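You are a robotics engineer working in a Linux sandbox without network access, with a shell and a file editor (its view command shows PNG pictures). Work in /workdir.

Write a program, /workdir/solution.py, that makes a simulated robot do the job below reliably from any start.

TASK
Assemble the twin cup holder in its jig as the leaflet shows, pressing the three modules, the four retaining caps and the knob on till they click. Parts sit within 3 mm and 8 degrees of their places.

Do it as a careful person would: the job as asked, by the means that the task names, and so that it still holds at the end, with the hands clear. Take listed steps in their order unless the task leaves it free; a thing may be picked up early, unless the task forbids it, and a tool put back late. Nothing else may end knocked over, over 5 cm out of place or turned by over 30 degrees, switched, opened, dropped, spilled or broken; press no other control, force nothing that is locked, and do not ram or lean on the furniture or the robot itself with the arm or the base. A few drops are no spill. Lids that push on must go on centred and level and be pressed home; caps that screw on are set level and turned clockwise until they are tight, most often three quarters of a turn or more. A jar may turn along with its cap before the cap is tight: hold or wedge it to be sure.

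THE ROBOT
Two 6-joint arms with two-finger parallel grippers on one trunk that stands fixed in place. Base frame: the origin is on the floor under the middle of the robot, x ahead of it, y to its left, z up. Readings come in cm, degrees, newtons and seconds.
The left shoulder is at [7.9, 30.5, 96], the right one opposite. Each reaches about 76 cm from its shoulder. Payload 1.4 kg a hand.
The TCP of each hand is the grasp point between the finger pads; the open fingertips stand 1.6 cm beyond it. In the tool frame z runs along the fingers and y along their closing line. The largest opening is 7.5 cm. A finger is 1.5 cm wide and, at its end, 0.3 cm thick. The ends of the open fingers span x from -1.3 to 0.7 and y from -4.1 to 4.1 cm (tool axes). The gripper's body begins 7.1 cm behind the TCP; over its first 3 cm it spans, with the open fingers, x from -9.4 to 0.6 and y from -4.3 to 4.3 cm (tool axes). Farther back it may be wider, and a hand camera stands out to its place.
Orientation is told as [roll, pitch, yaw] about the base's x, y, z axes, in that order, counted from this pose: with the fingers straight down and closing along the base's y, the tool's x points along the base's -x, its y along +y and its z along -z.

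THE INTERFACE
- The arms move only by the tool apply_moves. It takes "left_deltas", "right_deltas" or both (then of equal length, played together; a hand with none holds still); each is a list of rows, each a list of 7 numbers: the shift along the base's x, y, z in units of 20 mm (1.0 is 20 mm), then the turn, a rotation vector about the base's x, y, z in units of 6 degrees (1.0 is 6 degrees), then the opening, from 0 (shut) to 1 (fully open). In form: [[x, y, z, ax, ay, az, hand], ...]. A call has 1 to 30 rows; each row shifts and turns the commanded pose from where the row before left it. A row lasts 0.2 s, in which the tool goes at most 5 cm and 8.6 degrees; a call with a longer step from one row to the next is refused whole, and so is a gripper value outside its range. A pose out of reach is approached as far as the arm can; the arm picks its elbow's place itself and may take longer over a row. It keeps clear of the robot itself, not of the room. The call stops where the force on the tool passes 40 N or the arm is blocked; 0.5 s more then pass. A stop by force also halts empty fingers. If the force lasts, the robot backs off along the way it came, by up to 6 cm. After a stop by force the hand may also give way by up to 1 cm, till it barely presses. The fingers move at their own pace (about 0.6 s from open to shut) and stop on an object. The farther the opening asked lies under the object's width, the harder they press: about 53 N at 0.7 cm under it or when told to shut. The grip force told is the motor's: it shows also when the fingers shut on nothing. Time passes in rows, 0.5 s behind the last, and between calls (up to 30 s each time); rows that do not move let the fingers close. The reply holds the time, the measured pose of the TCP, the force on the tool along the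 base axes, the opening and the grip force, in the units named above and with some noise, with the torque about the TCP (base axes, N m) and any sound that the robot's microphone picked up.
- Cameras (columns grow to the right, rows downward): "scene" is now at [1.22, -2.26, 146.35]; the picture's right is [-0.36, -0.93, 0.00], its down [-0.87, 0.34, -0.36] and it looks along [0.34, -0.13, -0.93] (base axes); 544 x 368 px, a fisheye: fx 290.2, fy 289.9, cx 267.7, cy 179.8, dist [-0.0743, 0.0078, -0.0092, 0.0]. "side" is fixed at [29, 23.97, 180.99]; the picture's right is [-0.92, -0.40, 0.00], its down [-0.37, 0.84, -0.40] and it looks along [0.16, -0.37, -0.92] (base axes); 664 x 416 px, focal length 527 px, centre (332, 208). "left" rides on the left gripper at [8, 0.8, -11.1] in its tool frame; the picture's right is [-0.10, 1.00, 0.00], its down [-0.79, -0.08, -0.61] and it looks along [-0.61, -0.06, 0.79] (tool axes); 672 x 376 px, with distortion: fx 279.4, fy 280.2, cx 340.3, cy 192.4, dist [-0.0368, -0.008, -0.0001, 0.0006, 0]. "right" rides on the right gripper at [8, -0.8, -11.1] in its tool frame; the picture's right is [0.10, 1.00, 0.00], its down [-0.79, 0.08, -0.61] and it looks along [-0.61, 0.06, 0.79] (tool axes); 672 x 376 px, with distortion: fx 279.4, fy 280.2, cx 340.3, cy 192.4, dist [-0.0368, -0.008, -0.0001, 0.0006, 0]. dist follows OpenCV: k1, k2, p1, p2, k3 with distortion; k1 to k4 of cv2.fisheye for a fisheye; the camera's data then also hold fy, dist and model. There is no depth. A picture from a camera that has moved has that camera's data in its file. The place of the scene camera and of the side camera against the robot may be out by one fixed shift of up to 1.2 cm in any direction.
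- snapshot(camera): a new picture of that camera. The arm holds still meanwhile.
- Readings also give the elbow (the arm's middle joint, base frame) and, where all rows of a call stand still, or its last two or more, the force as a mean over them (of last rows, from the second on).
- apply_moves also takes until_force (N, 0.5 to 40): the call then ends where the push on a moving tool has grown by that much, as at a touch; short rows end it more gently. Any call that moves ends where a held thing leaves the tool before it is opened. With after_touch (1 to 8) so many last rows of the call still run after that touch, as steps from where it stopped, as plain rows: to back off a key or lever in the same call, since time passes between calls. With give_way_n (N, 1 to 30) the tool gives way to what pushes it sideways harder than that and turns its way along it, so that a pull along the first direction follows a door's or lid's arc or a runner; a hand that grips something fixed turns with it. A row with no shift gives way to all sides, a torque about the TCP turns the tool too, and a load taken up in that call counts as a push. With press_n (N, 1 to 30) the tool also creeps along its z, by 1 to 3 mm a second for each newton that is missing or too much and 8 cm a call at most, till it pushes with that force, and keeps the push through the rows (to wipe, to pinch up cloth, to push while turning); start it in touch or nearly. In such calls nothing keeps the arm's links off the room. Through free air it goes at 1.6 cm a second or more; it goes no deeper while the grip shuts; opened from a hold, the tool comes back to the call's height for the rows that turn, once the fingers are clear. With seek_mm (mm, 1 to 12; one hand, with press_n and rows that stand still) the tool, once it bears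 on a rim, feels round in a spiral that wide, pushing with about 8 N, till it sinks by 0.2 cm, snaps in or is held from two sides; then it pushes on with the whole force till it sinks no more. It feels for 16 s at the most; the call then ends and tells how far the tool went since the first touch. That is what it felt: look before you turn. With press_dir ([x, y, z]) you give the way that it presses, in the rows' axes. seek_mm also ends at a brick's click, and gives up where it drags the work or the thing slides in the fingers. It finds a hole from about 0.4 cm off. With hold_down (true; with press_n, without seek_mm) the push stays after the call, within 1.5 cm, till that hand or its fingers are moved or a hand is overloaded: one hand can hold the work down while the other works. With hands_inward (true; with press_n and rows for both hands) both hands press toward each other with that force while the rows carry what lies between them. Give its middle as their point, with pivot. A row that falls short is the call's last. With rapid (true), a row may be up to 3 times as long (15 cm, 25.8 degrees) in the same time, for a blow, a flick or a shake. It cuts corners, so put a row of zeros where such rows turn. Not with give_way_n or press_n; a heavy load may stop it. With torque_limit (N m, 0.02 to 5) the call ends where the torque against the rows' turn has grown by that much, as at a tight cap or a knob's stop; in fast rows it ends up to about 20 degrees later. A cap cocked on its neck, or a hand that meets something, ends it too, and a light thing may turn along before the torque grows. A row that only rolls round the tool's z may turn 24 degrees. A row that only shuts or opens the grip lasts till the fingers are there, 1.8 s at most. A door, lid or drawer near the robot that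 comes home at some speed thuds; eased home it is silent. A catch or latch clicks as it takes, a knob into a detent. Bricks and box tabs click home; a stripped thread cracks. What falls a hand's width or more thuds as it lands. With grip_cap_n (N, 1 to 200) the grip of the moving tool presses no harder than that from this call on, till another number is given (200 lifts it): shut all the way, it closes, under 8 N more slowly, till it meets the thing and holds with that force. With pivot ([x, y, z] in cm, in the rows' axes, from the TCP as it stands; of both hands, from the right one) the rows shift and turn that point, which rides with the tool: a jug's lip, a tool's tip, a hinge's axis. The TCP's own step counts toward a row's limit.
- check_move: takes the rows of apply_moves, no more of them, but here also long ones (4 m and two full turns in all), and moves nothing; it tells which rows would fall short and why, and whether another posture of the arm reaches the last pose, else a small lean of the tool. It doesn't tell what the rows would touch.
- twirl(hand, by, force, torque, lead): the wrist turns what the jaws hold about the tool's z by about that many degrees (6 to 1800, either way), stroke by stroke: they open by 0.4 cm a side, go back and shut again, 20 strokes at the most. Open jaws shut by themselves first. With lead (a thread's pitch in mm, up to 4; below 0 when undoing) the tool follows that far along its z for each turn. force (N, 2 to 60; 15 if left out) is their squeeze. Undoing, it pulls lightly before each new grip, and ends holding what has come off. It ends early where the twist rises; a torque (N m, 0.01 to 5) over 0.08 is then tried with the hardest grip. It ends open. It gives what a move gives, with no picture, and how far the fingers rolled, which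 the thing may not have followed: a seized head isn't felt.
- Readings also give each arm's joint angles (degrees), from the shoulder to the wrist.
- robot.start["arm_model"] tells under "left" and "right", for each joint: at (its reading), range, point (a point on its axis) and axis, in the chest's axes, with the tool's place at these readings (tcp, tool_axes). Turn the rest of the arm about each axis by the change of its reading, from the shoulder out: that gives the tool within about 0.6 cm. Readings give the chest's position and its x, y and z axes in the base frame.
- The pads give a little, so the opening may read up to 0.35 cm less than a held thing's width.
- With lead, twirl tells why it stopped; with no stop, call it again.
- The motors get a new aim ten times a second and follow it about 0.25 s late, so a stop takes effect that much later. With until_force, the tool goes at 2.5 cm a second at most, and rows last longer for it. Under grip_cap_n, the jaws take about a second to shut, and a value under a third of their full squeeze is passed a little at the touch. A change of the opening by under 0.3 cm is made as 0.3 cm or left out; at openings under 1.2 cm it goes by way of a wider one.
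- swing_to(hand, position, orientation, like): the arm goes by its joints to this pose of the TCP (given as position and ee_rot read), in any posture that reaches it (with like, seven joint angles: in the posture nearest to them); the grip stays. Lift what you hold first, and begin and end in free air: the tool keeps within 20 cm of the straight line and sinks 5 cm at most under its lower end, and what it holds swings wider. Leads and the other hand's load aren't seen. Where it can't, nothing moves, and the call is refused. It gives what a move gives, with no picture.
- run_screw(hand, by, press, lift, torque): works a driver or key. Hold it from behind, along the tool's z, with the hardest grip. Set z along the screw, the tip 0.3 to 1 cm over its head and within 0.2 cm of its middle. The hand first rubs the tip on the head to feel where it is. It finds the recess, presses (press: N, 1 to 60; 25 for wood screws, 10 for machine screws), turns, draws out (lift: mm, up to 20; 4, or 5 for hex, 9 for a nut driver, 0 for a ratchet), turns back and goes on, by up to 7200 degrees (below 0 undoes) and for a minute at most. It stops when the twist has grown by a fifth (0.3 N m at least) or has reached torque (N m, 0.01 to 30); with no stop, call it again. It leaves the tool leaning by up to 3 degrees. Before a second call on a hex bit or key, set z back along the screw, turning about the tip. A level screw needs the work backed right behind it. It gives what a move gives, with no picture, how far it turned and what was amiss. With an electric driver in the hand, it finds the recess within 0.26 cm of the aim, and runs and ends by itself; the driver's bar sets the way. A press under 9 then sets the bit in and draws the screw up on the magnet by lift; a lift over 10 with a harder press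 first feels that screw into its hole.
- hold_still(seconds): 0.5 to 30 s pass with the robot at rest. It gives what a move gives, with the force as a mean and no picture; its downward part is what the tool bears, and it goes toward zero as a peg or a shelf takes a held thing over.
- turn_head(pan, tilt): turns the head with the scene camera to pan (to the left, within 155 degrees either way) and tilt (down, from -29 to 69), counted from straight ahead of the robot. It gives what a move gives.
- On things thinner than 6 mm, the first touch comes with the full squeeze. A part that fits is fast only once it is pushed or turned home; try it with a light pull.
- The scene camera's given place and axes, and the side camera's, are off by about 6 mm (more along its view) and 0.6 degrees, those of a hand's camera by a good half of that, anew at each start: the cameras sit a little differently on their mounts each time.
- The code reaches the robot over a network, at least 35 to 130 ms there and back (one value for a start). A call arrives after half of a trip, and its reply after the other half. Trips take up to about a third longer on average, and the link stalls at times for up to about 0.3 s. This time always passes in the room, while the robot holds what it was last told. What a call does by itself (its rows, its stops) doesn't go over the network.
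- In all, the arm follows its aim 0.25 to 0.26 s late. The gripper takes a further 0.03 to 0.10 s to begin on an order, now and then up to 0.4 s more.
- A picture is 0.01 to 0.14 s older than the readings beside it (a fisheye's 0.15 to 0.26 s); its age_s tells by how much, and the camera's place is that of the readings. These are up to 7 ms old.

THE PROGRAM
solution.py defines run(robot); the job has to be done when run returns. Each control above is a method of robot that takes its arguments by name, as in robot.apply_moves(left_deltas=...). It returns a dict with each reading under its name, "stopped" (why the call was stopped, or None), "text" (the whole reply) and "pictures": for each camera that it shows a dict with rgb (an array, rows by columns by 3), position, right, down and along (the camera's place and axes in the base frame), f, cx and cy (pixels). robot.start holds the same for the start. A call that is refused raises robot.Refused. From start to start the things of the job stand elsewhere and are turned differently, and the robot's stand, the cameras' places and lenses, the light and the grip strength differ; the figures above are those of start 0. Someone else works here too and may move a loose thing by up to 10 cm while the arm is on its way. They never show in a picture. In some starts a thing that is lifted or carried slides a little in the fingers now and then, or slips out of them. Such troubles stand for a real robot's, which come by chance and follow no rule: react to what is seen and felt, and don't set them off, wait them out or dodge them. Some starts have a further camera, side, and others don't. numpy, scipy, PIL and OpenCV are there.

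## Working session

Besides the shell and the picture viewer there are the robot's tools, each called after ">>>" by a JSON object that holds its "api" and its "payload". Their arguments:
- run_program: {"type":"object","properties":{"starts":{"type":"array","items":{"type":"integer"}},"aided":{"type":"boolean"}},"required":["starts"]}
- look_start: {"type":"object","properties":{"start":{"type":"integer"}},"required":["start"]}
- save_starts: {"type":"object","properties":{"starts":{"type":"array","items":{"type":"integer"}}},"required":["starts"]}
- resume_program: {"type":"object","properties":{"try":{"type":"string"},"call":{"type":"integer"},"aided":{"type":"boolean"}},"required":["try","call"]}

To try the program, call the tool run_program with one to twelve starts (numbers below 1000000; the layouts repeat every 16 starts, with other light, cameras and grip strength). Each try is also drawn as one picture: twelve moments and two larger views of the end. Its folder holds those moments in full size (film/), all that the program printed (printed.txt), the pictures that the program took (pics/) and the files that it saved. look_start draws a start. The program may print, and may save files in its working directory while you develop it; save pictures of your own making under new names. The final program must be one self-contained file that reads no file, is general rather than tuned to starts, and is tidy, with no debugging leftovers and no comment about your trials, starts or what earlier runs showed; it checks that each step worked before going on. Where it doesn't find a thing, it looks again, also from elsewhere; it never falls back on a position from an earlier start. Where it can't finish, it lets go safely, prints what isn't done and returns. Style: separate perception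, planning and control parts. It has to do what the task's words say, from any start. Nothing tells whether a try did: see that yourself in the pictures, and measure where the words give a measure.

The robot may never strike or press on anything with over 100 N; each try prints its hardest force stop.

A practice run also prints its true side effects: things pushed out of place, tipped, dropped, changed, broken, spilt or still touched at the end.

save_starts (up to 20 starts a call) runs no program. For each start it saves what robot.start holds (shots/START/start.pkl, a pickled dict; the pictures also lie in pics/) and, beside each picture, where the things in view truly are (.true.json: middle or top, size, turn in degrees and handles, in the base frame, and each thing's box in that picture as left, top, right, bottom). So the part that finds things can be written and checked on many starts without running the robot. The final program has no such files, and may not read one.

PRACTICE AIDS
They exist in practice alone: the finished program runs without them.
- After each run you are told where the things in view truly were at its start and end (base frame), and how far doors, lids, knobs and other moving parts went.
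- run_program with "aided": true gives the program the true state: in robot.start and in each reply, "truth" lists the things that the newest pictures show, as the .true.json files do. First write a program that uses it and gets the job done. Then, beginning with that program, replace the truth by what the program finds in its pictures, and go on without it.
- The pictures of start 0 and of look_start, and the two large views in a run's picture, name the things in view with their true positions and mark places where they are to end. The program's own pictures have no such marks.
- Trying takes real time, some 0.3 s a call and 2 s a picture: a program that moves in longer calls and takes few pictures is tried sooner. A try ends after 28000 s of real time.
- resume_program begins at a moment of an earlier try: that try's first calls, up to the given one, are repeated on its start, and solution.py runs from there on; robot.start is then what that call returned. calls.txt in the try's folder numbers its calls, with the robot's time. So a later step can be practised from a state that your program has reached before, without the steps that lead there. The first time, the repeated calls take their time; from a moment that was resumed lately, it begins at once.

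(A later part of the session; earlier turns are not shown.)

```bash
cd /workdir/dev; wc -l src/*; cat cfg.json; cat src/47_finding.py src/55_world.py src/57_watch.py
```

```text
   102 src/10_geometry.py
   176 src/20_shapes.py
   146 src/25_robot.py
   212 src/30_parts.py
   181 src/40_edges.py
   129 src/45_search.py
   352 src/47_finding.py
    79 src/50_calibration.py
    80 src/55_world.py
   173 src/57_watch.py
    77 src/58_survey.py
    97 src/60_clearance.py
   180 src/62_grasps.py
    94 src/63_drags.py
    41 src/64_paths.py
    47 src/66_views.py
   233 src/70_arm.py
   153 src/72_hands.py
   170 src/80_fit.py
   221 src/85_handle.py
    70 src/90_job.py
  3013 total
{"17": ["ring", "ring", "drop:bezel"], "18": ["ring", "ring", "bezel", "drop:knob"], "27": ["bezel", "drop:cap"], "22": ["far", "ring", "ring"], "21": ["mat", "mat", "ring"], "19": ["drop:mat", "drop:grip finger", "drop:grip finger"], "20": ["drop:lamp", "drop:ring"], "25": ["bezel", "drop:cap", "drop:cap"], "23": ["drop:charger", "drop:grip finger"]}# ======================================================================================
# Perception: finding the parts
# ======================================================================================

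# For each colour its span of hues, its least saturation and its least chroma.
HUES = {"orange": (5, 36, 0.33, 20), "yellow": (40, 68, 0.33, 16), "green": (100, 170, 0.22, 8),
        "blue": (190, 240, 0.33, 22)}
COLOURS = ["plain", "dark", *HUES]


def colour_map(picture):
    """Each pixel's index in COLOURS and its brightness, both judged against the light table."""
    tone = cv2.GaussianBlur(picture.tone, (0, 0), 0.7)
    few = tone[::4, ::4].reshape(-1, 3)
    grey = few.mean(1)
    white = np.median(few[(np.ptp(few, axis=1) < 0.35 * grey) & (grey >= np.median(grey))], 0)
    hue, saturation, value = cv2.split(cv2.cvtColor(tone * (white.mean() / white), cv2.COLOR_RGB2HSV))
    around = cv2.morphologyEx(cv2.resize(value, None, fx=0.25, fy=0.25, interpolation=cv2.INTER_AREA),
                              cv2.MORPH_CLOSE, np.ones((25, 25), np.uint8))
    brightness = value / np.maximum(cv2.resize(around, value.shape[::-1]), 0.8 * white.mean())
    colours = (brightness < 0.52).astype(np.uint8)
    for name, (low, high, vivid, chroma) in HUES.items():
        colours[(saturation > vivid) & (saturation * value > chroma) & (hue > low) & (hue < high)] = COLOURS.index(name)
    return colours, brightness


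@dataclass(eq=False)
class Sighting:
    kind: Kind
    fit: Fit
    score: float
    distance: float
    margin: float = 1.0     # by how much it beats the best unlike pose

    @property
    def middle(self):
        return carry(self.fit.pose, self.kind.shape.centre)

    @property
    def sound(self):
        return self.fit.support > 0.55 and self.score > 0.25

    def depth_doubt(self, eye):
        """The likely error of its place, as a vector along the line of sight: its size tells little of its distance."""
        return unit(self.middle - eye) * self.distance ** 2 / (650 * self.kind.shape.radius)

    def on_table(self, eye):
        """Its pose at rest on the table, brought there along the line of sight as far as that is in doubt."""
        doubt, drop = self.depth_doubt(eye), settled(self.kind, self.fit.pose)[2, 3] - self.fit.pose[2, 3]
        return settled(self.kind, shift(*doubt * doubt[2] * drop / (doubt[2] ** 2 + 0.05 ** 2)) @ self.fit.pose)


class Finder:
    """Finds parts in one picture. Hiders are (shape, pose) pairs that may stand in the way."""

    def __init__(self, picture, hiders=()):
        self.picture, self.hiders = picture, list(hiders)
        self.colours, self.brightness = colour_map(picture)
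        self.edges = edge_field(picture.tone.mean(2), picture.covered == 0, 0.015, True)

    @property
    def eye(self):
        return self.picture.pose[:3, 3]

    def _skin_in_view(self, shape, poses):
        """For a stack of poses: the pixels of the skin points, the area each shows, and the colour there."""
        points = carry(poses, shape.skin)
        toward = self.eye - points
        depth = -toward @ self.picture.pose[:3, 2]
        facing = np.maximum((shape.skin_normals @ np.swapaxes(poses[..., :3, :3], -1, -2) * toward).sum(-1), 0)
        area = facing * (shape.prisms[0].spacing * self.picture.focal[0]) ** 2 / np.maximum(depth, 1) ** 3
        pixels = self.picture.project(points)
        index = np.clip(pixels + 0.5, 0, self.picture.size - 1).astype(int)
        return pixels, area * self.picture.shows(pixels, 1), self.colours[index[..., 1], index[..., 0]]

    @staticmethod
    def _agreement(shape, area, seen):
        """The share of the main colour's area that shows it, and a bonus or malus for the other colours."""
        main = shape.prisms[0].colour
        shares = []
        for colour in dict.fromkeys(p.colour for p in shape.prisms):
            own = area * (shape.colours == colour)
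            right = seen == COLOURS.index(colour) if colour in (main, "blue", "dark") else seen != COLOURS.index(main)
            if colour == main == "plain":
                right = seen <= 1
            shares.append(((own * right).sum(-1) / np.maximum(own.sum(-1), 1e-6), own.sum(-1) / (area.sum(-1) + 1e-6)))
        return shares[0][0], sum((share - 0.7) * np.minimum(12 * part, 0.5) for share, part in shares[1:])

    def _in_the_way(self, shape, where):
        return [(other, there) for other, there in self.hiders
                if segment_gap(there[:3, 3], self.eye, where[:3, 3]) < other.radius + shape.radius + 1]

    def _bare_skin(self, shape, where):
        """As _skin_in_view for one pose, but without what the body itself or others hide."""
        pixels, area, seen = self._skin_in_view(shape, where)
        for other, there in [(shape, where), *self._in_the_way(shape, where)]:
            facing, into = np.flatnonzero(area > 0), inverse(there)
            area[facing[other.hides(carry(into @ where, shape.skin[facing]), carry(into, self.eye))]] = 0
        return pixels, area, seen

    def sees(self, kind, where):
        """Whether most of a part at that pose would be in view."""
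        shape = kind.shape
        if not self.picture.shows(self.picture.project(carry(where, shape.centre)), 0) and not kind.flat:
            return False
        in_view = edges_in_view(self.picture, shape, where, self._in_the_way(shape, where))
        return len(in_view) > 0.6 * len(shape.seen_edges(carry(inverse(where), self.eye)))

    def judge(self, kind, start, prior, reach=0.3, expected=None):
        """Fits the part from a pose that is off by about reach, and scores it by its edges and colours (0 to 1)."""
        shape = kind.shape
        distance = norm(carry(start, shape.centre) - self.eye)
        first = np.clip(reach * self.picture.focal[0] / distance, 3, 12)
        reaches = (*np.rint(np.geomspace(first, 2, 3 + int(first > 5) + int(first > 8))), 2)
        fit = fit_edges(self.picture, shape, start, prior, self._in_the_way(shape, start), reaches, expected)
        share, bonus = self._agreement(shape, *self._bare_skin(shape, fit.pose)[1:])
        in_view = min(1.0, fit.count / (0.6 * len(shape.seen_edges(carry(inverse(fit.pose), self.eye))) + 1))
        if kind.stud:
            share *= 0.6 + 0.4 * self.end_agrees(kind, fit.pose)
        return Sighting(kind, fit, (fit.support * share + 0.5 * bonus) * in_view, distance)

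    def mark(self, kind, where):
        """How many pixels speak for a two-faced part lying that way round, less those against.

        That is told by the bezel's window, by a shaft that stands out, or by a patch that is bluer than the body.
        """
        picture, shape = self.picture, kind.shape
        x, y, z = np.abs(shape.points.T)
        telling = (x < 1.5) & (y < 5.4) & (z > 0.7) if kind.flat else z > shape.prisms[0].high + 0.1
        if telling.any():
            index = edges_in_view(picture, shape, where, self._in_the_way(shape, where))
            index = index[telling[index]]
            if not len(index):
                return 0.0
            pixels, normals = picture.normals(*shape.edges_at(where, index))
            offsets, strength = picture.find_edges(pixels, normals, 2)
            return 2 * (((np.abs(offsets) < 1.2) & (strength > EDGE_FLOOR)) - 0.5).sum()
        pixels, area, _ = self._bare_skin(shape, where)
        tone = picture.sample(picture.tone, pixels) + 10
        blueness = (tone[:, 2] - tone[:, 0]) / tone.sum(1)
        body, patch = area * (shape.colours == kind.colour), area * (shape.colours != kind.colour)
        excess = patch @ blueness / (patch.sum() + 1e-6) - body @ blueness / (body.sum() + 1e-6)
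        return patch.sum() * np.clip(excess / 0.015 - 1, -0.4, 1.5)

    def end_agrees(self, kind, where):
        """How well the end of a small round part that faces the camera looks as it should: blank, or with a hole."""
        picture, radius = self.picture, kind.shape.vertices[:, 0].max()
        toward = unit(self.eye - where[:3, 3])
        facing = where[:3, 2] @ toward
        if abs(facing) < 0.3:
            return 0.5
        middle = carry(where, (0, 0, kind.height * (facing > 0)))
        across = unit(np.cross(where[:3, 2], toward))
        pixels, normals = picture.normals(middle + np.outer(np.linspace(-0.4, 0.4, 5) * radius, across), across)
        reach = 0.6 * radius * abs(facing) * picture.focal[0] / norm(self.eye - middle)
        blank = (picture.find_edges(pixels, normals, max(round(reach - 0.5), 1))[1] < 2 * EDGE_FLOOR).mean()
        return blank if facing > 0 else 1 - blank

    def _edge_match(self, pixels, normals, edges):
        """How well a field of edges bears out an outline, at each of a stack of places in the picture."""
        columns, rows = np.clip(pixels + 0.5, 0, self.picture.size - 1).astype(int).T
        angles = 2 * np.arctan2(normals[:, 1], normals[:, 0])
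        return (np.cos(angles) @ edges[0][rows, columns] + np.sin(angles) @ edges[1][rows, columns]) / len(normals)

    def aligned(self, kind, where, reach):
        """How well a part's edges meet those in the picture when it is shifted within reach, and its best pose."""
        picture, shape = self.picture, kind.shape
        index, middle = shape.seen_edges(carry(inverse(where), self.eye)), carry(where, shape.centre)
        pixels, normals = picture.normals(*shape.edges_at(where, index))
        offsets = np.stack(np.meshgrid(*[np.arange(-reach, reach + 0.01, 0.1)] * 2, [0.0]), -1).reshape(-1, 3)
        moved = pixels + (picture.project(middle + offsets) - picture.project(middle))[:, None]
        scores = self._edge_match(moved, normals, self.edges)
        return scores.max(), shift(*offsets[scores.argmax()]) @ where

    def scattered(self, shape, where, frame, doubt, prior):
        """The best fit among many poses that stray from one by about doubt (shifts and turns, in a frame)."""
        picture, hiders, random = self.picture, self._in_the_way(shape, where), np.random.default_rng(0)
        index = edges_in_view(picture, shape, where, hiders)
        if len(index) < 8:
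            return Fit(where)
        points, tangents = shape.edges_at(where, index[::len(index) // 160 + 1])
        normals, edges = picture.normals(points, tangents)[1], [cv2.GaussianBlur(e, (0, 0), 1.5) for e in self.edges]

        def moves(strays):
            return frame @ pose(turn(strays[:, 3:] * doubt[3:]), strays[:, :3] * doubt[:3]) @ inverse(frame)

        def ranked(strays):
            return strays[np.argsort(-self._edge_match(picture.project(carry(moves(strays), points)), normals, edges))]

        crowd, chosen = random.normal(size=(4000, 6)), []
        crowd[::4, 3:5] *= (3, 2)
        for shrink in (0.3, 0.15, 0.07):
            best = ranked(crowd)[:100]
            crowd = np.vstack([best, np.repeat(best, 20, 0) + random.normal(0, shrink, (2000, 6))])
        for stray in ranked(crowd):
            if len(chosen) < 6 and all(norm(stray - other) > 0.6 for other in chosen):
                chosen.append(stray)
        return max((fit_edges(picture, shape, move @ where, prior, hiders, (3, 2, 2, 2))
                    for move in moves(np.array(chosen))), key=lambda fit: fit.support)

    def nearby(self, kind, where):
        """The best sighting of a part that lies about so, on no known surface."""
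        shape, prior = kind.shape, spread((0.6, 0.6, 0.2), 5)
        doubt = np.r_[0.6, 0.6, 0.2, np.full(3, 10 / np.sqrt(shape.radius))]
        starts = where, self.scattered(shape, where, shift(*carry(where, shape.centre)), doubt, prior).pose
        return max((self.judge(kind, start, prior, 0.2) for start in starts), key=lambda s: s.score)

    def on_table(self, kind, starts, doubt=0.25, reach=0.4):
        """The best fit among poses on the table, with its margin over those that lie another way."""
        prior = spread((1, 1, doubt), (0.7, 0.7, 12))
        found = [self.judge(kind, start, prior, reach) for start in starts]
        found.sort(key=lambda s: -s.score)
        best = found[0]
        if kind.two_faced:
            both = [best, self.judge(kind, other_way(kind, best.fit.pose), prior, 0.1)]
            lead = self.mark(kind, both[0].fit.pose) - self.mark(kind, both[1].fit.pose)
            both[int(lead < 0)].score, both[int(lead < 0)].margin = max(s.score for s in both), abs(lead) / 50
            return both[int(lead < 0)]
        unlike = [s for s in found if turn_between(kind, s.fit.pose, best.fit.pose) > 25]
        best.margin = best.score - unlike[0].score if unlike else 1.0
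        return best

    def _poses_for_blob(self, kind, pixels, rests, most=6):
        """The poses on the table at which the part best covers a blob of its colour."""
        shape, centre, poses = kind.shape, pixels.mean(0), []
        main = shape.colours == kind.colour
        for rest in rests:
            height = carry(kind.rests[rest], shape.centre)[2]
            place = self.picture.at_height(centre, height)
            stack = kind.lying(rest, kind.yaws(rest, 15.0), place)
            shown, area, _ = self._skin_in_view(shape, stack)
            middles = (shown * (area * main)[..., None]).sum(1) / ((area * main).sum(1, keepdims=True) + 1e-6)
            stack[:, :3, 3] += place - self.picture.at_height(middles, height)
            poses.append(stack)
        poses = np.concatenate(poses)
        _, area, seen = self._skin_in_view(shape, poses)
        share, bonus = self._agreement(shape, area, seen)
        size = (area * main).sum(1)
        scores = share * size / np.maximum(size + len(pixels) - share * size, size) + 0.5 * bonus
        ranked = poses[np.argsort(-scores)[:(scores > 0.35).sum()]]
        if kind.colour == "dark":       # its shadow is a part of the blob
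            ranked = [where for _, where in sorted((self.aligned(kind, p, 1.2) for p in ranked), key=lambda o: -o[0])]
        chosen = []
        for where in ranked:
            if len(chosen) < most and all(turn_between(kind, where, other) > 25 for other in chosen):
                chosen.append(where)
        return chosen

    def _by_colour(self, kind, low, high, rests):
< truncated lines 273-342 >
...r s in (self.nearby(kind, start) for start in starts) if s.score > 0.3]


def segment_gap(point, start, end):
    along = np.clip((point - start) @ (end - start) / ((end - start) @ (end - start)), 0, 1)
    return norm(start + along * (end - start) - point)


def settled(kind, where, level=TABLE_Z):
    """The pose in which a part that nearly rests on a level surface truly does."""
    if kind.folds or abs(where[2, 2]) > 0.7:
        down = where[:3, np.abs(where[2, :3]).argmax()]
    else:
        down = unit(np.cross(where[:3, 2], np.cross(where[:3, 2], Z_AXIS)))
    swing = np.cross(down * -np.sign(down[2]), -Z_AXIS)
    axes = turn(unit(swing) * np.arcsin(norm(swing)) / DEG) @ where[:3, :3]
    upright = pose(axes, carry(where, kind.shape.centre) - axes @ kind.shape.centre)
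    return lifted(upright, level - carry(upright, kind.shape.vertices)[:, 2].min())


def other_way(kind, where):
    """The pose in which the body of a two-faced part fills the same space the other way round."""
    if kind.flat:
        return where @ pose(rot(2, 180))
    axis = int(abs(where[2, 1]) > abs(where[2, 0]))
    return where @ shift(z=kind.shape.prisms[0].high) @ pose(rot(axis, 180))


def turn_between(kind, a, b):
    """The angle between two poses of a part, its symmetry allowed for."""
    traces = np.einsum("sij,ij->s", a[:3, :3] @ kind.symmetries[:, :3, :3], b[:3, :3])
    return np.arccos(np.clip((traces.max() - 1) / 2, -1, 1)) / DEG


# ======================================================================================
# Perception: what is known of the job
# ======================================================================================

@dataclass(eq=False)
class Part:
    kind: Kind
    pose: np.ndarray
    certainty: float = 0.0  # how sure it is which way round it lies, from 0 to 1
    place: int = None       # the index of its place in the housing, once it is there
    setbacks: int = 0
    stuck: bool = False     # whether it sits in its place but has to come out again

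    @property
    def middle(self):
        return carry(self.pose, self.kind.shape.centre)

    @property
    def aloft(self):
        """Whether it lies on or in the housing rather than on the table."""
        return carry(self.pose, self.kind.shape.vertices)[:, 2].min() > TABLE_Z + 0.6


class World:
    """The housing's pose and the parts found so far."""

    def __init__(self, housing):
        self.housing, self.parts = housing, []
        self.failures = []      # (hand, tool pose) pairs from which something went wrong

    def bodies(self, without=None):
        return [(HOUSING, self.housing)] + [(p.kind.shape, p.pose) for p in self.parts if p is not without]

    def fitted(self, without=None):
        """The parts in the housing that may hide some of its top face."""
        return [(p.kind.shape, p.pose) for p in self.parts
                if p.place is not None and p is not without and p.kind.name != "mat"]

    def fixed(self):
        return [(HOUSING, self.housing), *self.fitted()]

    def cover(self, without=None):
        """The bezel, once it is fitted."""
        return next((p for p in self.parts if p.kind.name == "bezel" and p.place is not None and p is not without), None)

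    def top_level(self):
        return self.cover().pose[2, 3] + self.cover().kind.height if self.cover() else HOUSING_TOP

    def shelves(self):
        """The middle and the reach of each level face of the housing on which a dropped part may lie."""
        wells = [(carry(self.housing, (x, 0, height - WELL_DEPTH)), WELL_RADIUS)
                 for x in (-WELL_X, WELL_X) for height in (0, KINDS["mat"].height)]
        return wells + [(np.r_[self.housing[:2, 3], self.top_level() + height], 12.0) for height in (0, 0.8)]

    def loose(self, kind=None):
        return [p for p in self.parts if p.place is None and kind in (None, p.kind)]

    def room(self, points):
        """How far points lie within this job's stretch of the bench, as seen from above."""
        x, y, _ = carry(inverse(self.housing), points).T
        outside = [np.max([x0 - x, x - x1, y0 - y, y - y1], 0) for x0, x1, y0, y1, _ in FURNITURE]
        return np.min([y - BENCH_FRONT, BENCH_BACK - y, *outside], 0)

    def missing(self, kind):
        return len(kind.places) - sum(part.kind is kind for part in self.parts)

    def free_places(self, kind):
        taken = {p.place for p in self.parts if p.kind is kind}
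        return [k for k in range(len(kind.places)) if k not in taken]

    def place_under(self, part):
        """The index of the free place in which a loose part sits, home or not, else None."""
        for place in self.free_places(part.kind):
            goal = self.housing @ part.kind.places[place]
            step = part.pose[:3, 3] - goal[:3, 3]
            if norm(step[:2]) < 0.4 and step[2] < part.kind.entry - 0.2 and turn_between(part.kind, part.pose, goal) < 15:
                return place
        return None


# ======================================================================================
# Perception: looking with a hand's camera
# ======================================================================================

@dataclass
class Hold:
    """A part in a hand, and its pose in the tool frame."""
    arm: "Arm"
    part: Part
    pose: np.ndarray
    width: float

    @property
    def now(self):
        return self.arm.tool @ self.pose

    @property
    def firm(self):
        return not self.arm.grip and self.arm.width > 0.5 * self.width


def most_like(kind, found, expected):
    """Of the poses that are alike for the part, the one nearest to the expected pose."""
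    if not kind.folds:
        swing = np.cross(expected[:3, 2], found[:3, 2])
        return pose(turn(unit(swing) * np.arctan2(norm(swing), expected[:3, 2] @ found[:3, 2]) / DEG)
                    @ expected[:3, :3], found[:3, 3]) if expected[:3, 2] @ found[:3, 2] > -0.9 else found
    alike = found @ kind.symmetries
    return alike[np.einsum("sij,ij->s", alike[:, :3, :3], expected[:3, :3]).argmax()]


class Watcher:
    """Keeps the world, the holds and the calibrations in step with what the hands' cameras show."""

    def __init__(self, world):
        self.world = world

    def anchor(self, arm, picture, hiders=(), without=None, doubt=0.3):
        """Places the arm and its picture against the housing, or against the bezel once that covers it."""
        world = self.world
        cover = world.cover(without)
        hiders = list(hiders) + [body for body in world.fitted(without) if body[0] is not KINDS["bezel"].shape]
        shape, truth = (cover.kind.shape, cover.pose) if cover else (HOUSING, world.housing)
        if len(edges_in_view(picture, shape, truth)) < 150 or unit(picture.pose[:3, 3] - truth[:3, 3])[2] < 0.15:
            return False
        if cover:
            starts = truth, Finder(picture).aligned(cover.kind, truth, 1.0)[1]
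            fit = max((fit_edges(picture, shape, start, spread(0.6, 1.0), hiders) for start in starts),
                      key=lambda f: f.support)
        else:
            fit = fit_housing(picture, truth, doubt, hiders)
        log('  anchor', dump('anchor', picture, ('bezel' if cover else 'H', fit.pose)), fit.support, fit.count, gap(fit.pose, truth))  #dbg
        foreseen = norm(gap(fit.pose, truth)[:3]) < 0.5
        glimpse = foreseen and fit.count > 50 and fit.support > 0.75
        if not glimpse and (fit.count < 100 or fit.support < (0.45 if cover else 0.5 if foreseen else 0.65)):
            return False
        arm.calibration.learn(arm.q, arm.trend, picture, fit, truth)
        arm.place(picture)
        return True

    def in_hand(self, hold, picture, loose=1.0):
        """Refines a hold, and tells whether the picture shows the part in it."""
        tool, kind = hold.arm.tool, hold.part.kind
        finder, pinch = Finder(picture, [(HOUSING, self.world.housing)]), carry(tool, PAD)
        ray, about_pinch = unit(pinch - picture.pose[:3, 3]), lever(pinch - hold.now[:3, 3])

        def prior(shifts, turns, depth):
            """One view tells little of the depth, so that is held close to what it was."""
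            along_ray = np.r_[ray, 0, 0, 0] / depth
            return about_pinch.T @ (spread(shifts, turns, tool[:3, :3]) + np.outer(along_ray, along_ray)) @ about_pinch

        turns = np.array((2, 3, 2) if kind.flat else (0.15, 0.15, 0.15))
        best = finder.judge(kind, hold.now, prior(np.array([0.15, 0.03, 0.15]) * loose, turns * loose, 0.02), 0.35).fit
        if best.support < (0.6 if kind.name == "bezel" else 0.7) and (kind.flat or loose > 1):
            closing, up = tool[:3, 1], hold.now[:3, 2]
            if kind.flat:
                frame = pose(np.array([unit(np.cross(closing, up)), closing, up]).T, pinch)
                doubt = np.array([0.5, 0.05, 0.12, 4, 4, 1.3]) * min(loose, 1)
                slipped = finder.scattered(kind.shape, hold.now, frame, doubt, prior((0.4, 0.05, 0.4), (4, 5, 4), 0.3))
            else:
                slack = prior((0.3, 0.03, 0.3), 1.5 * turns, 0.02)
                slipped = max((finder.judge(kind, shift(*slide * np.cross(ray, closing)) @ hold.now, slack, 0.35).fit
                               for slide in (-0.9, -0.45, 0.45, 0.9)), key=lambda f: f.support * min(f.count, best.count + 20))
            log('  slipped', best.support, slipped.support)  #dbg
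            best = slipped if slipped.support > max(best.support + (0.08 if kind.flat else 0.15), 0.5) else best
        found = inverse(tool) @ most_like(kind, best.pose, hold.now)
        log('  held', dump('held', picture, (kind.name, best.pose)), best.support, best.count, gap(found, hold.pose))  #dbg
        shown = best.support > (0.45 if kind.flat else 0.35)
        if shown:
            hold.pose = found
        return shown

    def over_housing(self, hold, loose=0.5, doubt=0.3):
        """Looks at the housing and the held part together, and tells of each whether it shows."""
        picture = hold.arm.look()
        anchored = self.anchor(hold.arm, picture, [(hold.part.kind.shape, hold.now)], hold.part, doubt)
        return anchored, self.in_hand(hold, picture, loose)

    def resting(self, hold, level):
        """Settles how far from the camera a held part is, while it rests on a surface of that level."""
        if self.over_housing(hold)[0]:
            ray = unit(hold.now[:3, 3] - carry(hold.arm.tool, hold.arm.calibration.camera()[:3, 3]))
            along = (level - hold.now[2, 3]) / min(ray[2], -0.25)
            log('  resting', along, ray[2])  #dbg
            if abs(along) < 1.2:
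                hold.pose = inverse(hold.arm.tool) @ shift(*ray * along) @ hold.now

    @staticmethod
    def _believe(part, sighting, picture):
        """Takes in a sighting of a loose part. A two-faced part is turned round only on the stronger evidence."""
        kind, where = part.kind, sighting.on_table(picture.pose[:3, 3])
        if kind.two_faced:
            axis = 1 if kind.flat else 2
            opposed = where[:3, axis] @ part.pose[:3, axis] < -0.5
            lead = part.certainty + sighting.margin * (-1 if opposed else 1)
            where = other_way(kind, where) if opposed and lead > 0 else where
            part.certainty = min(abs(lead), 1.0)
        part.pose = settled(kind, most_like(kind, where, part.pose))

    @staticmethod
    def _ground(arm, picture, sighting):
        """Corrects the arm's height by a part that is seen to rest on the table."""
        before, doubt = picture.pose, np.r_[sighting.depth_doubt(picture.pose[:3, 3]), 0, 0, 0]
        unsure = np.diag([3, 3, 0.03, 20, 20, 20]) ** 2 + np.outer(doubt, doubt)
        arm.calibration.learn(arm.q, arm.trend, picture, sighting.fit, settled(sighting.kind, sighting.fit.pose), unsure)
        arm.place(picture)
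        sighting.fit.pose = picture.pose @ inverse(before) @ sighting.fit.pose

    def locate(self, arm, part):
        """Finds a loose part anew near where it should lie, and its neighbours with it."""
        world, kind, picture = self.world, part.kind, arm.look()
        anchored = self.anchor(arm, picture, [(p.kind.shape, p.pose) for p in world.loose()])
        finder, others = Finder(picture, world.bodies(part)), [p for p in world.parts if p is not part]
        if part.aloft:
            sighting = finder.nearby(kind, part.pose)
            log('  locate aloft', kind.name, dump('locate', picture, (kind.name, sighting.fit.pose)), sighting.fit.support, gap(sighting.fit.pose, part.pose))  #dbg
            part.pose = most_like(kind, sighting.fit.pose, part.pose)
            return sighting.sound
        found = [finder.on_table(kind, [part.pose, finder.aligned(kind, part.pose, 1.5)[1]]),
                 *finder.find(kind, part.middle, 3.0)]
        if max(s.score for s in found) < 0.7:
            found += finder.find(kind, part.middle, 4.0, tumbled=True)
        best = max((s for s in found if not any(overlap(kind, s.fit.pose, p) for p in others)),
                   key=lambda s: s.score, default=None)
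        if best: log('  locate', kind.name, dump('locate', picture, (kind.name, best.fit.pose)), 'A' * anchored, best.score, best.margin, part.certainty, gap(most_like(kind, best.fit.pose, part.pose), part.pose))  #dbg
        if best is None or best.score < 0.5:
            return False
        if not anchored:
            self._ground(arm, picture, best)
        drift = shift(*best.middle - part.middle)
        self._believe(part, best, picture)
        for other in world.loose():
            if other is not part and not other.aloft and norm(other.middle - part.middle) < 9 + other.kind.shape.radius:
                finder.hiders = world.bodies(other)
                sighting = finder.on_table(other.kind, [other.pose, drift @ other.pose], reach=0.6)
                if sighting.score > 0.65 and norm(sighting.middle - other.middle) < 2:
                    self._believe(other, sighting, picture)
        return True

    def in_place(self, arm, part, place):
        """The step from its place of a part that shows there, else None."""
        picture, kind = arm.look(), part.kind
        self.anchor(arm, picture, [(kind.shape, part.pose)], part)
        goal = most_like(kind, self.world.housing @ kind.places[place], part.pose)
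        finder = Finder(picture, [(HOUSING, self.world.housing), *self.world.fitted(part)])
        prior = spread((0.15, 0.15, 0.5), (2, 2, 3)) if kind.flat else spread((0.04, 0.04, 0.5), 1.0)
        best = max((finder.judge(kind, lifted(goal, height), prior, 0.2)
                    for height in np.arange(0, min(kind.entry, 1.7) + 0.1, 0.4)), key=lambda s: s.fit.support)
        step = gap(most_like(kind, best.fit.pose, goal), goal)
        log('  placed', dump('placed', picture, (kind.name, best.fit.pose)), best.score, best.fit.support, best.fit.count, step)  #dbg
        return step if best.sound and norm(step[:2]) < 0.4 else None
```

```bash
cd /workdir/dev; cat src/85_handle.py src/90_job.py
```

```text
# ======================================================================================
# Control: handling the parts
# ======================================================================================

CLICK_FORCES = (10, 18, 24, 29, 33, 37, 41)


class Handler:
    """Brings loose parts into the housing, move by move, and checks each move."""

    def __init__(self, hands, watcher, scout):
        self.hands, self.watcher, self.scout, self.world = hands, watcher, scout, hands.world
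        self.lost_at = None     # where a part that is missing was last known to be
        self.trying = None      # the hand and the tool pose of the step in hand

    def _lose(self, part, place):
        """Forgets where a part is, so that it is searched for."""
        self.world.parts.remove(part)
        self.lost_at = place
        return Setback(f"a {part.kind.name} is not where it should be")

    def _approach(self, part):
        """Plans the part's next move and hovers over it, till the plan holds for what the hand sees there."""
        for _ in range(5):
            space = self.hands.space(part)
            move = plan_move(space, self.world, part)
            log('plan', part.kind.name, move.hand, 'drag' * (move.drag is not None), 'lean', round(lean_of(part.pose @ move.grasp)), round(lean_of(move.goal @ move.grasp)), 'cost', float(move.cost), 'place', move.place, move.release, 'pad', carry(move.grasp, PAD))  #dbg
            if move.cost >= NEVER:
                raise Setback(f"a {part.kind.name} lies out of reach")
            arm, planned, gripping = self.hands.arms[move.hand], part.pose @ move.grasp, move.drag is None
            opening, before = move.width + gripping * OPENING_MARGIN, part.pose
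            hover = lifted(planned, max(HOVER, np.ptp(carry(before, part.kind.shape.vertices)[:, 2]) + 3) if gripping else 3.5)
            self.trying = arm.hand, planned
            hidden = space.blind(hover, carry(planned, PAD)) and self.hands.face(part.middle, 22, hands=[arm.hand])
            if not hidden:
                self.hands.travel(arm, hover, opening=opening)
            if not self.watcher.locate(arm, part):
                raise self._lose(part, part.middle)
            if part.kind.two_faced and part.certainty < 0.2:
                self.scout.inspect(part)
                part.certainty = max(part.certainty, 0.2)
                continue
            change = gap(part.pose @ move.grasp, planned)
            if not gripping:
                move.grasp = inverse(part.pose) @ shift(*change[:3]) @ planned
            cost = self.hands.space(part).cost(move.hand, (part.pose @ move.grasp)[None], opening)[0]
            if norm(change[:3]) < 1.5 and norm(change[3:]) < 12 and cost < NEVER:
                if hidden:
                    self.hands.travel(arm, hover, opening=opening)
                    self.watcher.anchor(arm, arm.look())
                return arm, move
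        raise Setback(f"no grasp of a {part.kind.name} holds good")

    @staticmethod
    def _descend(arm, tool, point):
        """Comes down on a pose from above, aimed by a point on the tool."""
        arm.slide(lifted(tool, 1.8))
        arm.trim(shift(*point), lifted(tool, 1.8) @ shift(*point), 0.2)
        arm.slide(tool, 0.15)
        short = carry(arm.tool, point)[2] - carry(tool, point)[2]
        if short > 0.25:
            arm.lower(point, short, 0.3)

    def _drag(self, arm, part, move):
        """Draws a part along stretch by stretch, harder where it sticks, and not on if the fingers slip off it."""
        start, way, length = part.pose @ move.grasp, unit(move.drag), norm(move.drag)
        tip = TIP - np.sign(start[2, 1]) * Y_AXIS * move.width / 2
        weight, pull = (0.2 if move.hooked else 2.5), 1.0
        self._descend(arm, lifted(start, 0.3), tip)
        arm.lower(tip, 0.8, 1.0 if move.hooked else 2.0)
        start = lifted(start, (carry(arm.tool, tip) - carry(start, tip))[2])
        log(' on', move.hooked, gap(arm.tool @ shift(*tip), part.pose @ move.grasp @ shift(*tip)))  #dbg
        for _ in range(10):
            before = carry(arm.tool, tip) - carry(start, tip)
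            if before @ way > length - 0.4 or before[2] < -0.9:
                break
            stretch = min(length - before @ way, 2.0)
            tools = straight(arm.tool, shift(*way * (before @ way + stretch)) @ lifted(start, -0.06 * weight), 0.6)
            arm.push(arm.readings_for(tools), [weight * DOWN + pull * way] * len(tools), tip)
            log(' dragged', pull, gap(arm.tool @ shift(*tip), start @ shift(*tip)), move.drag)  #dbg
            if (carry(arm.tool, tip) - carry(start, tip) - before) @ way < stretch / 2:
                pull = min(pull + 1.5, 7.0)
        arm.relax()
        arm.rise(HOVER)
        lane = np.vstack([carry(part.pose, part.kind.shape.skin[::3]) + way * far for far in np.arange(0, length, 0.7)])
        for other in self.world.loose():
            if other is not part and other.kind.shape.distance(carry(inverse(other.pose), lane)).min() < 0:
                self._lose(other, other.middle)
        self._lose(part, part.middle + 0.6 * move.drag)
        self.world.failures.append(self.trying)

    def _pick(self, arm, part, move):
        tool = part.pose @ move.grasp
        self._descend(arm, tool, PAD)
        if part.kind.flat:
            arm.lower(PAD, max(arm.tool[2, 3] - tool[2, 3], 0) + 0.1, 0.7)
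        log(' at', gap(tool @ shift(*PAD), arm.tool @ shift(*PAD)))  #dbg
        held = inverse(arm.tool) @ part.pose
        arm.set_grip(0)
        log(' grip', arm.width, move.width)  #dbg
        if abs(arm.width + 0.12 - move.width) > 0.3:
            arm.set_grip(move.width + OPENING_MARGIN)
            arm.rise(HOVER)
            raise Setback(f"the grip missed a {part.kind.name}")
        return Hold(arm, part, pinched(held, move.grasp), arm.width)

    @staticmethod
    def _release(hold):
        hold.part.pose = hold.now
        hold.arm.set_grip(hold.width + 0.1 + RELEASE_MARGIN)
        hold.arm.rise(HOVER)

    def _set_down(self, hold, goal):
        arm, kind = hold.arm, hold.part.kind
        tool = goal @ inverse(hold.pose)
        self.hands.travel(arm, lifted(tool, 2.0), hold)
        arm.slide(tool, 0.15)
        arm.lower(hold.pose[:3, 3], hold.now[2, 3] - goal[2, 3] + 0.1, 0.5)
        log(' set', gap(hold.now, goal))  #dbg
        self._release(hold)
        hold.part.pose = settled(kind, hold.part.pose, carry(goal, kind.shape.vertices)[:, 2].min())

    def _put_back(self, hold, origin):
        """Ends a hold after a setback: the part goes back where it came from, unless it has left the fingers."""
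        for _ in range(4):
            if hold.firm:
                with suppress(Halted):
                    self._set_down(hold, origin)
        if not hold.arm.grip:
            self._lose(hold.part, carry(hold.now, hold.part.kind.shape.centre))
            self._release(hold)

    def _poke(self, part, goal, forces):
        """Presses a part that sits in its place down with the fingertips; gives the arm that did it."""
        kind, space = part.kind, self.hands.space(part)
        body = kind.shape.prisms[0].vertices()
        top = kind.shape.skin[np.abs(kind.shape.skin[:, 2] - body[:, 2].max()) < 0.05].mean(0)
        shaft, proud = kind.height - top[2], max(part.pose[2, 3] - goal[2, 3], 0)
        opening = 0.95 * (shaft > 0.5)
        cost, tool, hand = min(((*plan_poke(space, hand, carry(lifted(goal, 0.3), top), opening), hand) for hand in HANDS),
                               key=lambda option: option[0])
        if cost >= NEVER:
            raise Setback(f"a {kind.name} can't be pressed home")
        arm, tool = self.hands.arms[hand], lifted(tool, proud - 0.3)
        self.trying = hand, tool
        self.hands.travel(arm, lifted(tool, shaft + 1.5), opening=opening)
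        self.watcher.anchor(arm, arm.look(), [(kind.shape, part.pose)], part)
        arm.trim(shift(*TIP_EDGE), lifted(tool, shaft + 0.5) @ shift(*TIP_EDGE), 0.1)
        if opening:
            arm.slide(arm.arc(tool, TIP_EDGE, 0.5), 0.1)
        arm.lower(TIP_EDGE, arm.tool[2, 3] - tool[2, 3] + 0.2, 1.0)
        arm.lower(TIP_EDGE, arm.tool[2, 3] - tool[2, 3] + proud + 0.1, 3.0)
        log(' poke', hand, cost, lean_of(tool), carry(inverse(goal) @ arm.tool, TIP_EDGE) - top)  #dbg
        arm.press(TIP_EDGE, forces)
        arm.rise(HOVER)
        return arm

    def _check(self, arm, part, place):
        """The step from its place of a part that was let go there. If need be it looks again from elsewhere."""
        step = self.watcher.in_place(arm, part, place) if arm else None
        for bearing in (0, 60, -60):
            if step is None and (arm := self.hands.face(part.middle, 18, bearing, -5)):
                step = self.watcher.in_place(arm, part, place)
        if step is None:
            raise self._lose(part, part.middle)
        return step

    def _seat(self, arm, part, place, clicks):
        """Sees that a part that sits in its place is home, and presses it there if not. Else it stays loose."""
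        kind = part.kind
        goal = most_like(kind, self.world.housing @ kind.places[place], part.pose)
        proud, askew = (0.17, 2.5) if kind.name == "ring" else (0.2 if kind.clicks else 0.3, 6.0)
        for pokes in range(4):
            if kind.clicks and self.hands.clicks > clicks:
                break
            step = self._check(arm, part, place)
            part.pose = nudge(goal, step)
            if step[2] < proud and norm(step[3:]) < askew and pokes >= 2 * kind.clicks:
                break
            if pokes == 3 or kind.name in ("ring", "bezel"):
                part.stuck = True
                raise Setback(f"a {kind.name} won't go home")
            arm = self._poke(part, goal, CLICK_FORCES if kind.clicks else (6,))
        part.pose, part.place = goal, place

    def _carry(self, arm, part, move):
        kind, clicks = part.kind, self.hands.clicks
        if move.place is not None:      # of the part's like turns, take the one that ends as its place is turned
            spin = inverse(move.goal) @ self.world.housing @ kind.places[move.place]
            part.pose, move.goal, move.grasp = part.pose @ spin, move.goal @ spin, inverse(spin) @ move.grasp
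        hold, origin, part.stuck = self._pick(arm, part, move), part.pose, False
        try:
            arm.rise(4.0)
            if not self.watcher.in_hand(hold, arm.look(), 1.5) and kind.flat:
                raise Setback(f"a {kind.name} does not sit in the fingers as it should")
            if move.place is None:
                self._set_down(hold, move.goal)
                return
            self.trying = arm.hand, move.goal @ move.grasp
            Fitter(hold, move, self.hands, self.watcher).insert()
            if kind.stud and self.hands.clicks == clicks:
                arm.press(hold.pose[:3, 3], CLICK_FORCES[:4])
            self._release(hold)
        except Setback:
            self._put_back(hold, origin)
            raise
        self._seat(arm, part, move.place, clicks)

    def advance(self, part):
        """Makes the next move on a part's way into the housing. What fails is tried another way next time."""
        self.trying, place = None, self.world.place_under(part)
        try:
            if place is not None and not part.stuck:
                self._seat(None, part, place, self.hands.clicks)
            else:
                arm, move = self._approach(part)
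                (self._carry if move.drag is None else self._drag)(arm, part, move)
        except Setback:
            part.setbacks += 1
            self.world.failures += filter(None, [self.trying])
            raise
# ======================================================================================
# The job
# ======================================================================================

class Job:
    """Works through the leaflet."""

    MOVES_PER_PART = 14

    def __init__(self, robot):
        arms = {hand: Arm(robot, hand) for hand in HANDS}
        for arm in arms.values():
            arm.take_over()
        self.world = World(find_housing(robot, arms))
        self.hands, self.watcher = Hands(arms, self.world), Watcher(self.world)
        self.scout = Scout(self.hands, self.watcher)
        self.handler = Handler(self.hands, self.watcher, self.scout)

    def _next_part(self, kind):
        """The loose part of a kind that lies best. One that has gone astray is searched for first."""
        world, place, self.handler.lost_at = self.world, self.handler.lost_at, None
        if world.missing(kind) and (place is not None or not world.loose(kind)):
            self.scout.search(kind, place)
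        if not world.loose(kind):
            raise Impasse(f"a {kind.name} is nowhere to be seen")
        return min(world.loose(kind),
                   key=lambda part: (not part.aloft, part.setbacks // 2, norm(part.middle - world.housing[:3, 3])))

    def fit_one(self, kind):
        """Brings one more part of a kind into the housing."""
        wanted, trouble = len(self.world.free_places(kind)) - 1, "it takes too many moves"
        for _ in range(self.MOVES_PER_PART):
            try:
                self.handler.advance(self._next_part(kind))
            except Setback as setback:
                log('SETBACK', repr(setback))  #dbg
                trouble = setback
            if len(self.world.free_places(kind)) == wanted:
                return
        raise Impasse(f"a {kind.name} does not get into the housing ({trouble})")

    def assemble(self):
        self.scout.take_stock()
        for kind in KINDS.values():
            while self.world.free_places(kind):
                self.fit_one(kind)

    def remaining(self):
        return ", ".join(f"{count} x {kind.name}" for kind in KINDS.values()
                         if (count := len(self.world.free_places(kind))))

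    def withdraw(self):
        """Takes both hands clear of the work."""
        for _ in range(3):
            with suppress(Halted):
                self.hands.park()


def run(robot):
    try:
        job = Job(robot)
    except (Impasse, Setback) as trouble:
        print(f"Nothing is assembled: {trouble}.")
        return
    try:
        job.assemble()
        print("The cup holder is assembled.")
    except Impasse as trouble:
        print(f"Not finished: {trouble}. Still to be fitted: {job.remaining()}.")
    job.withdraw()
```

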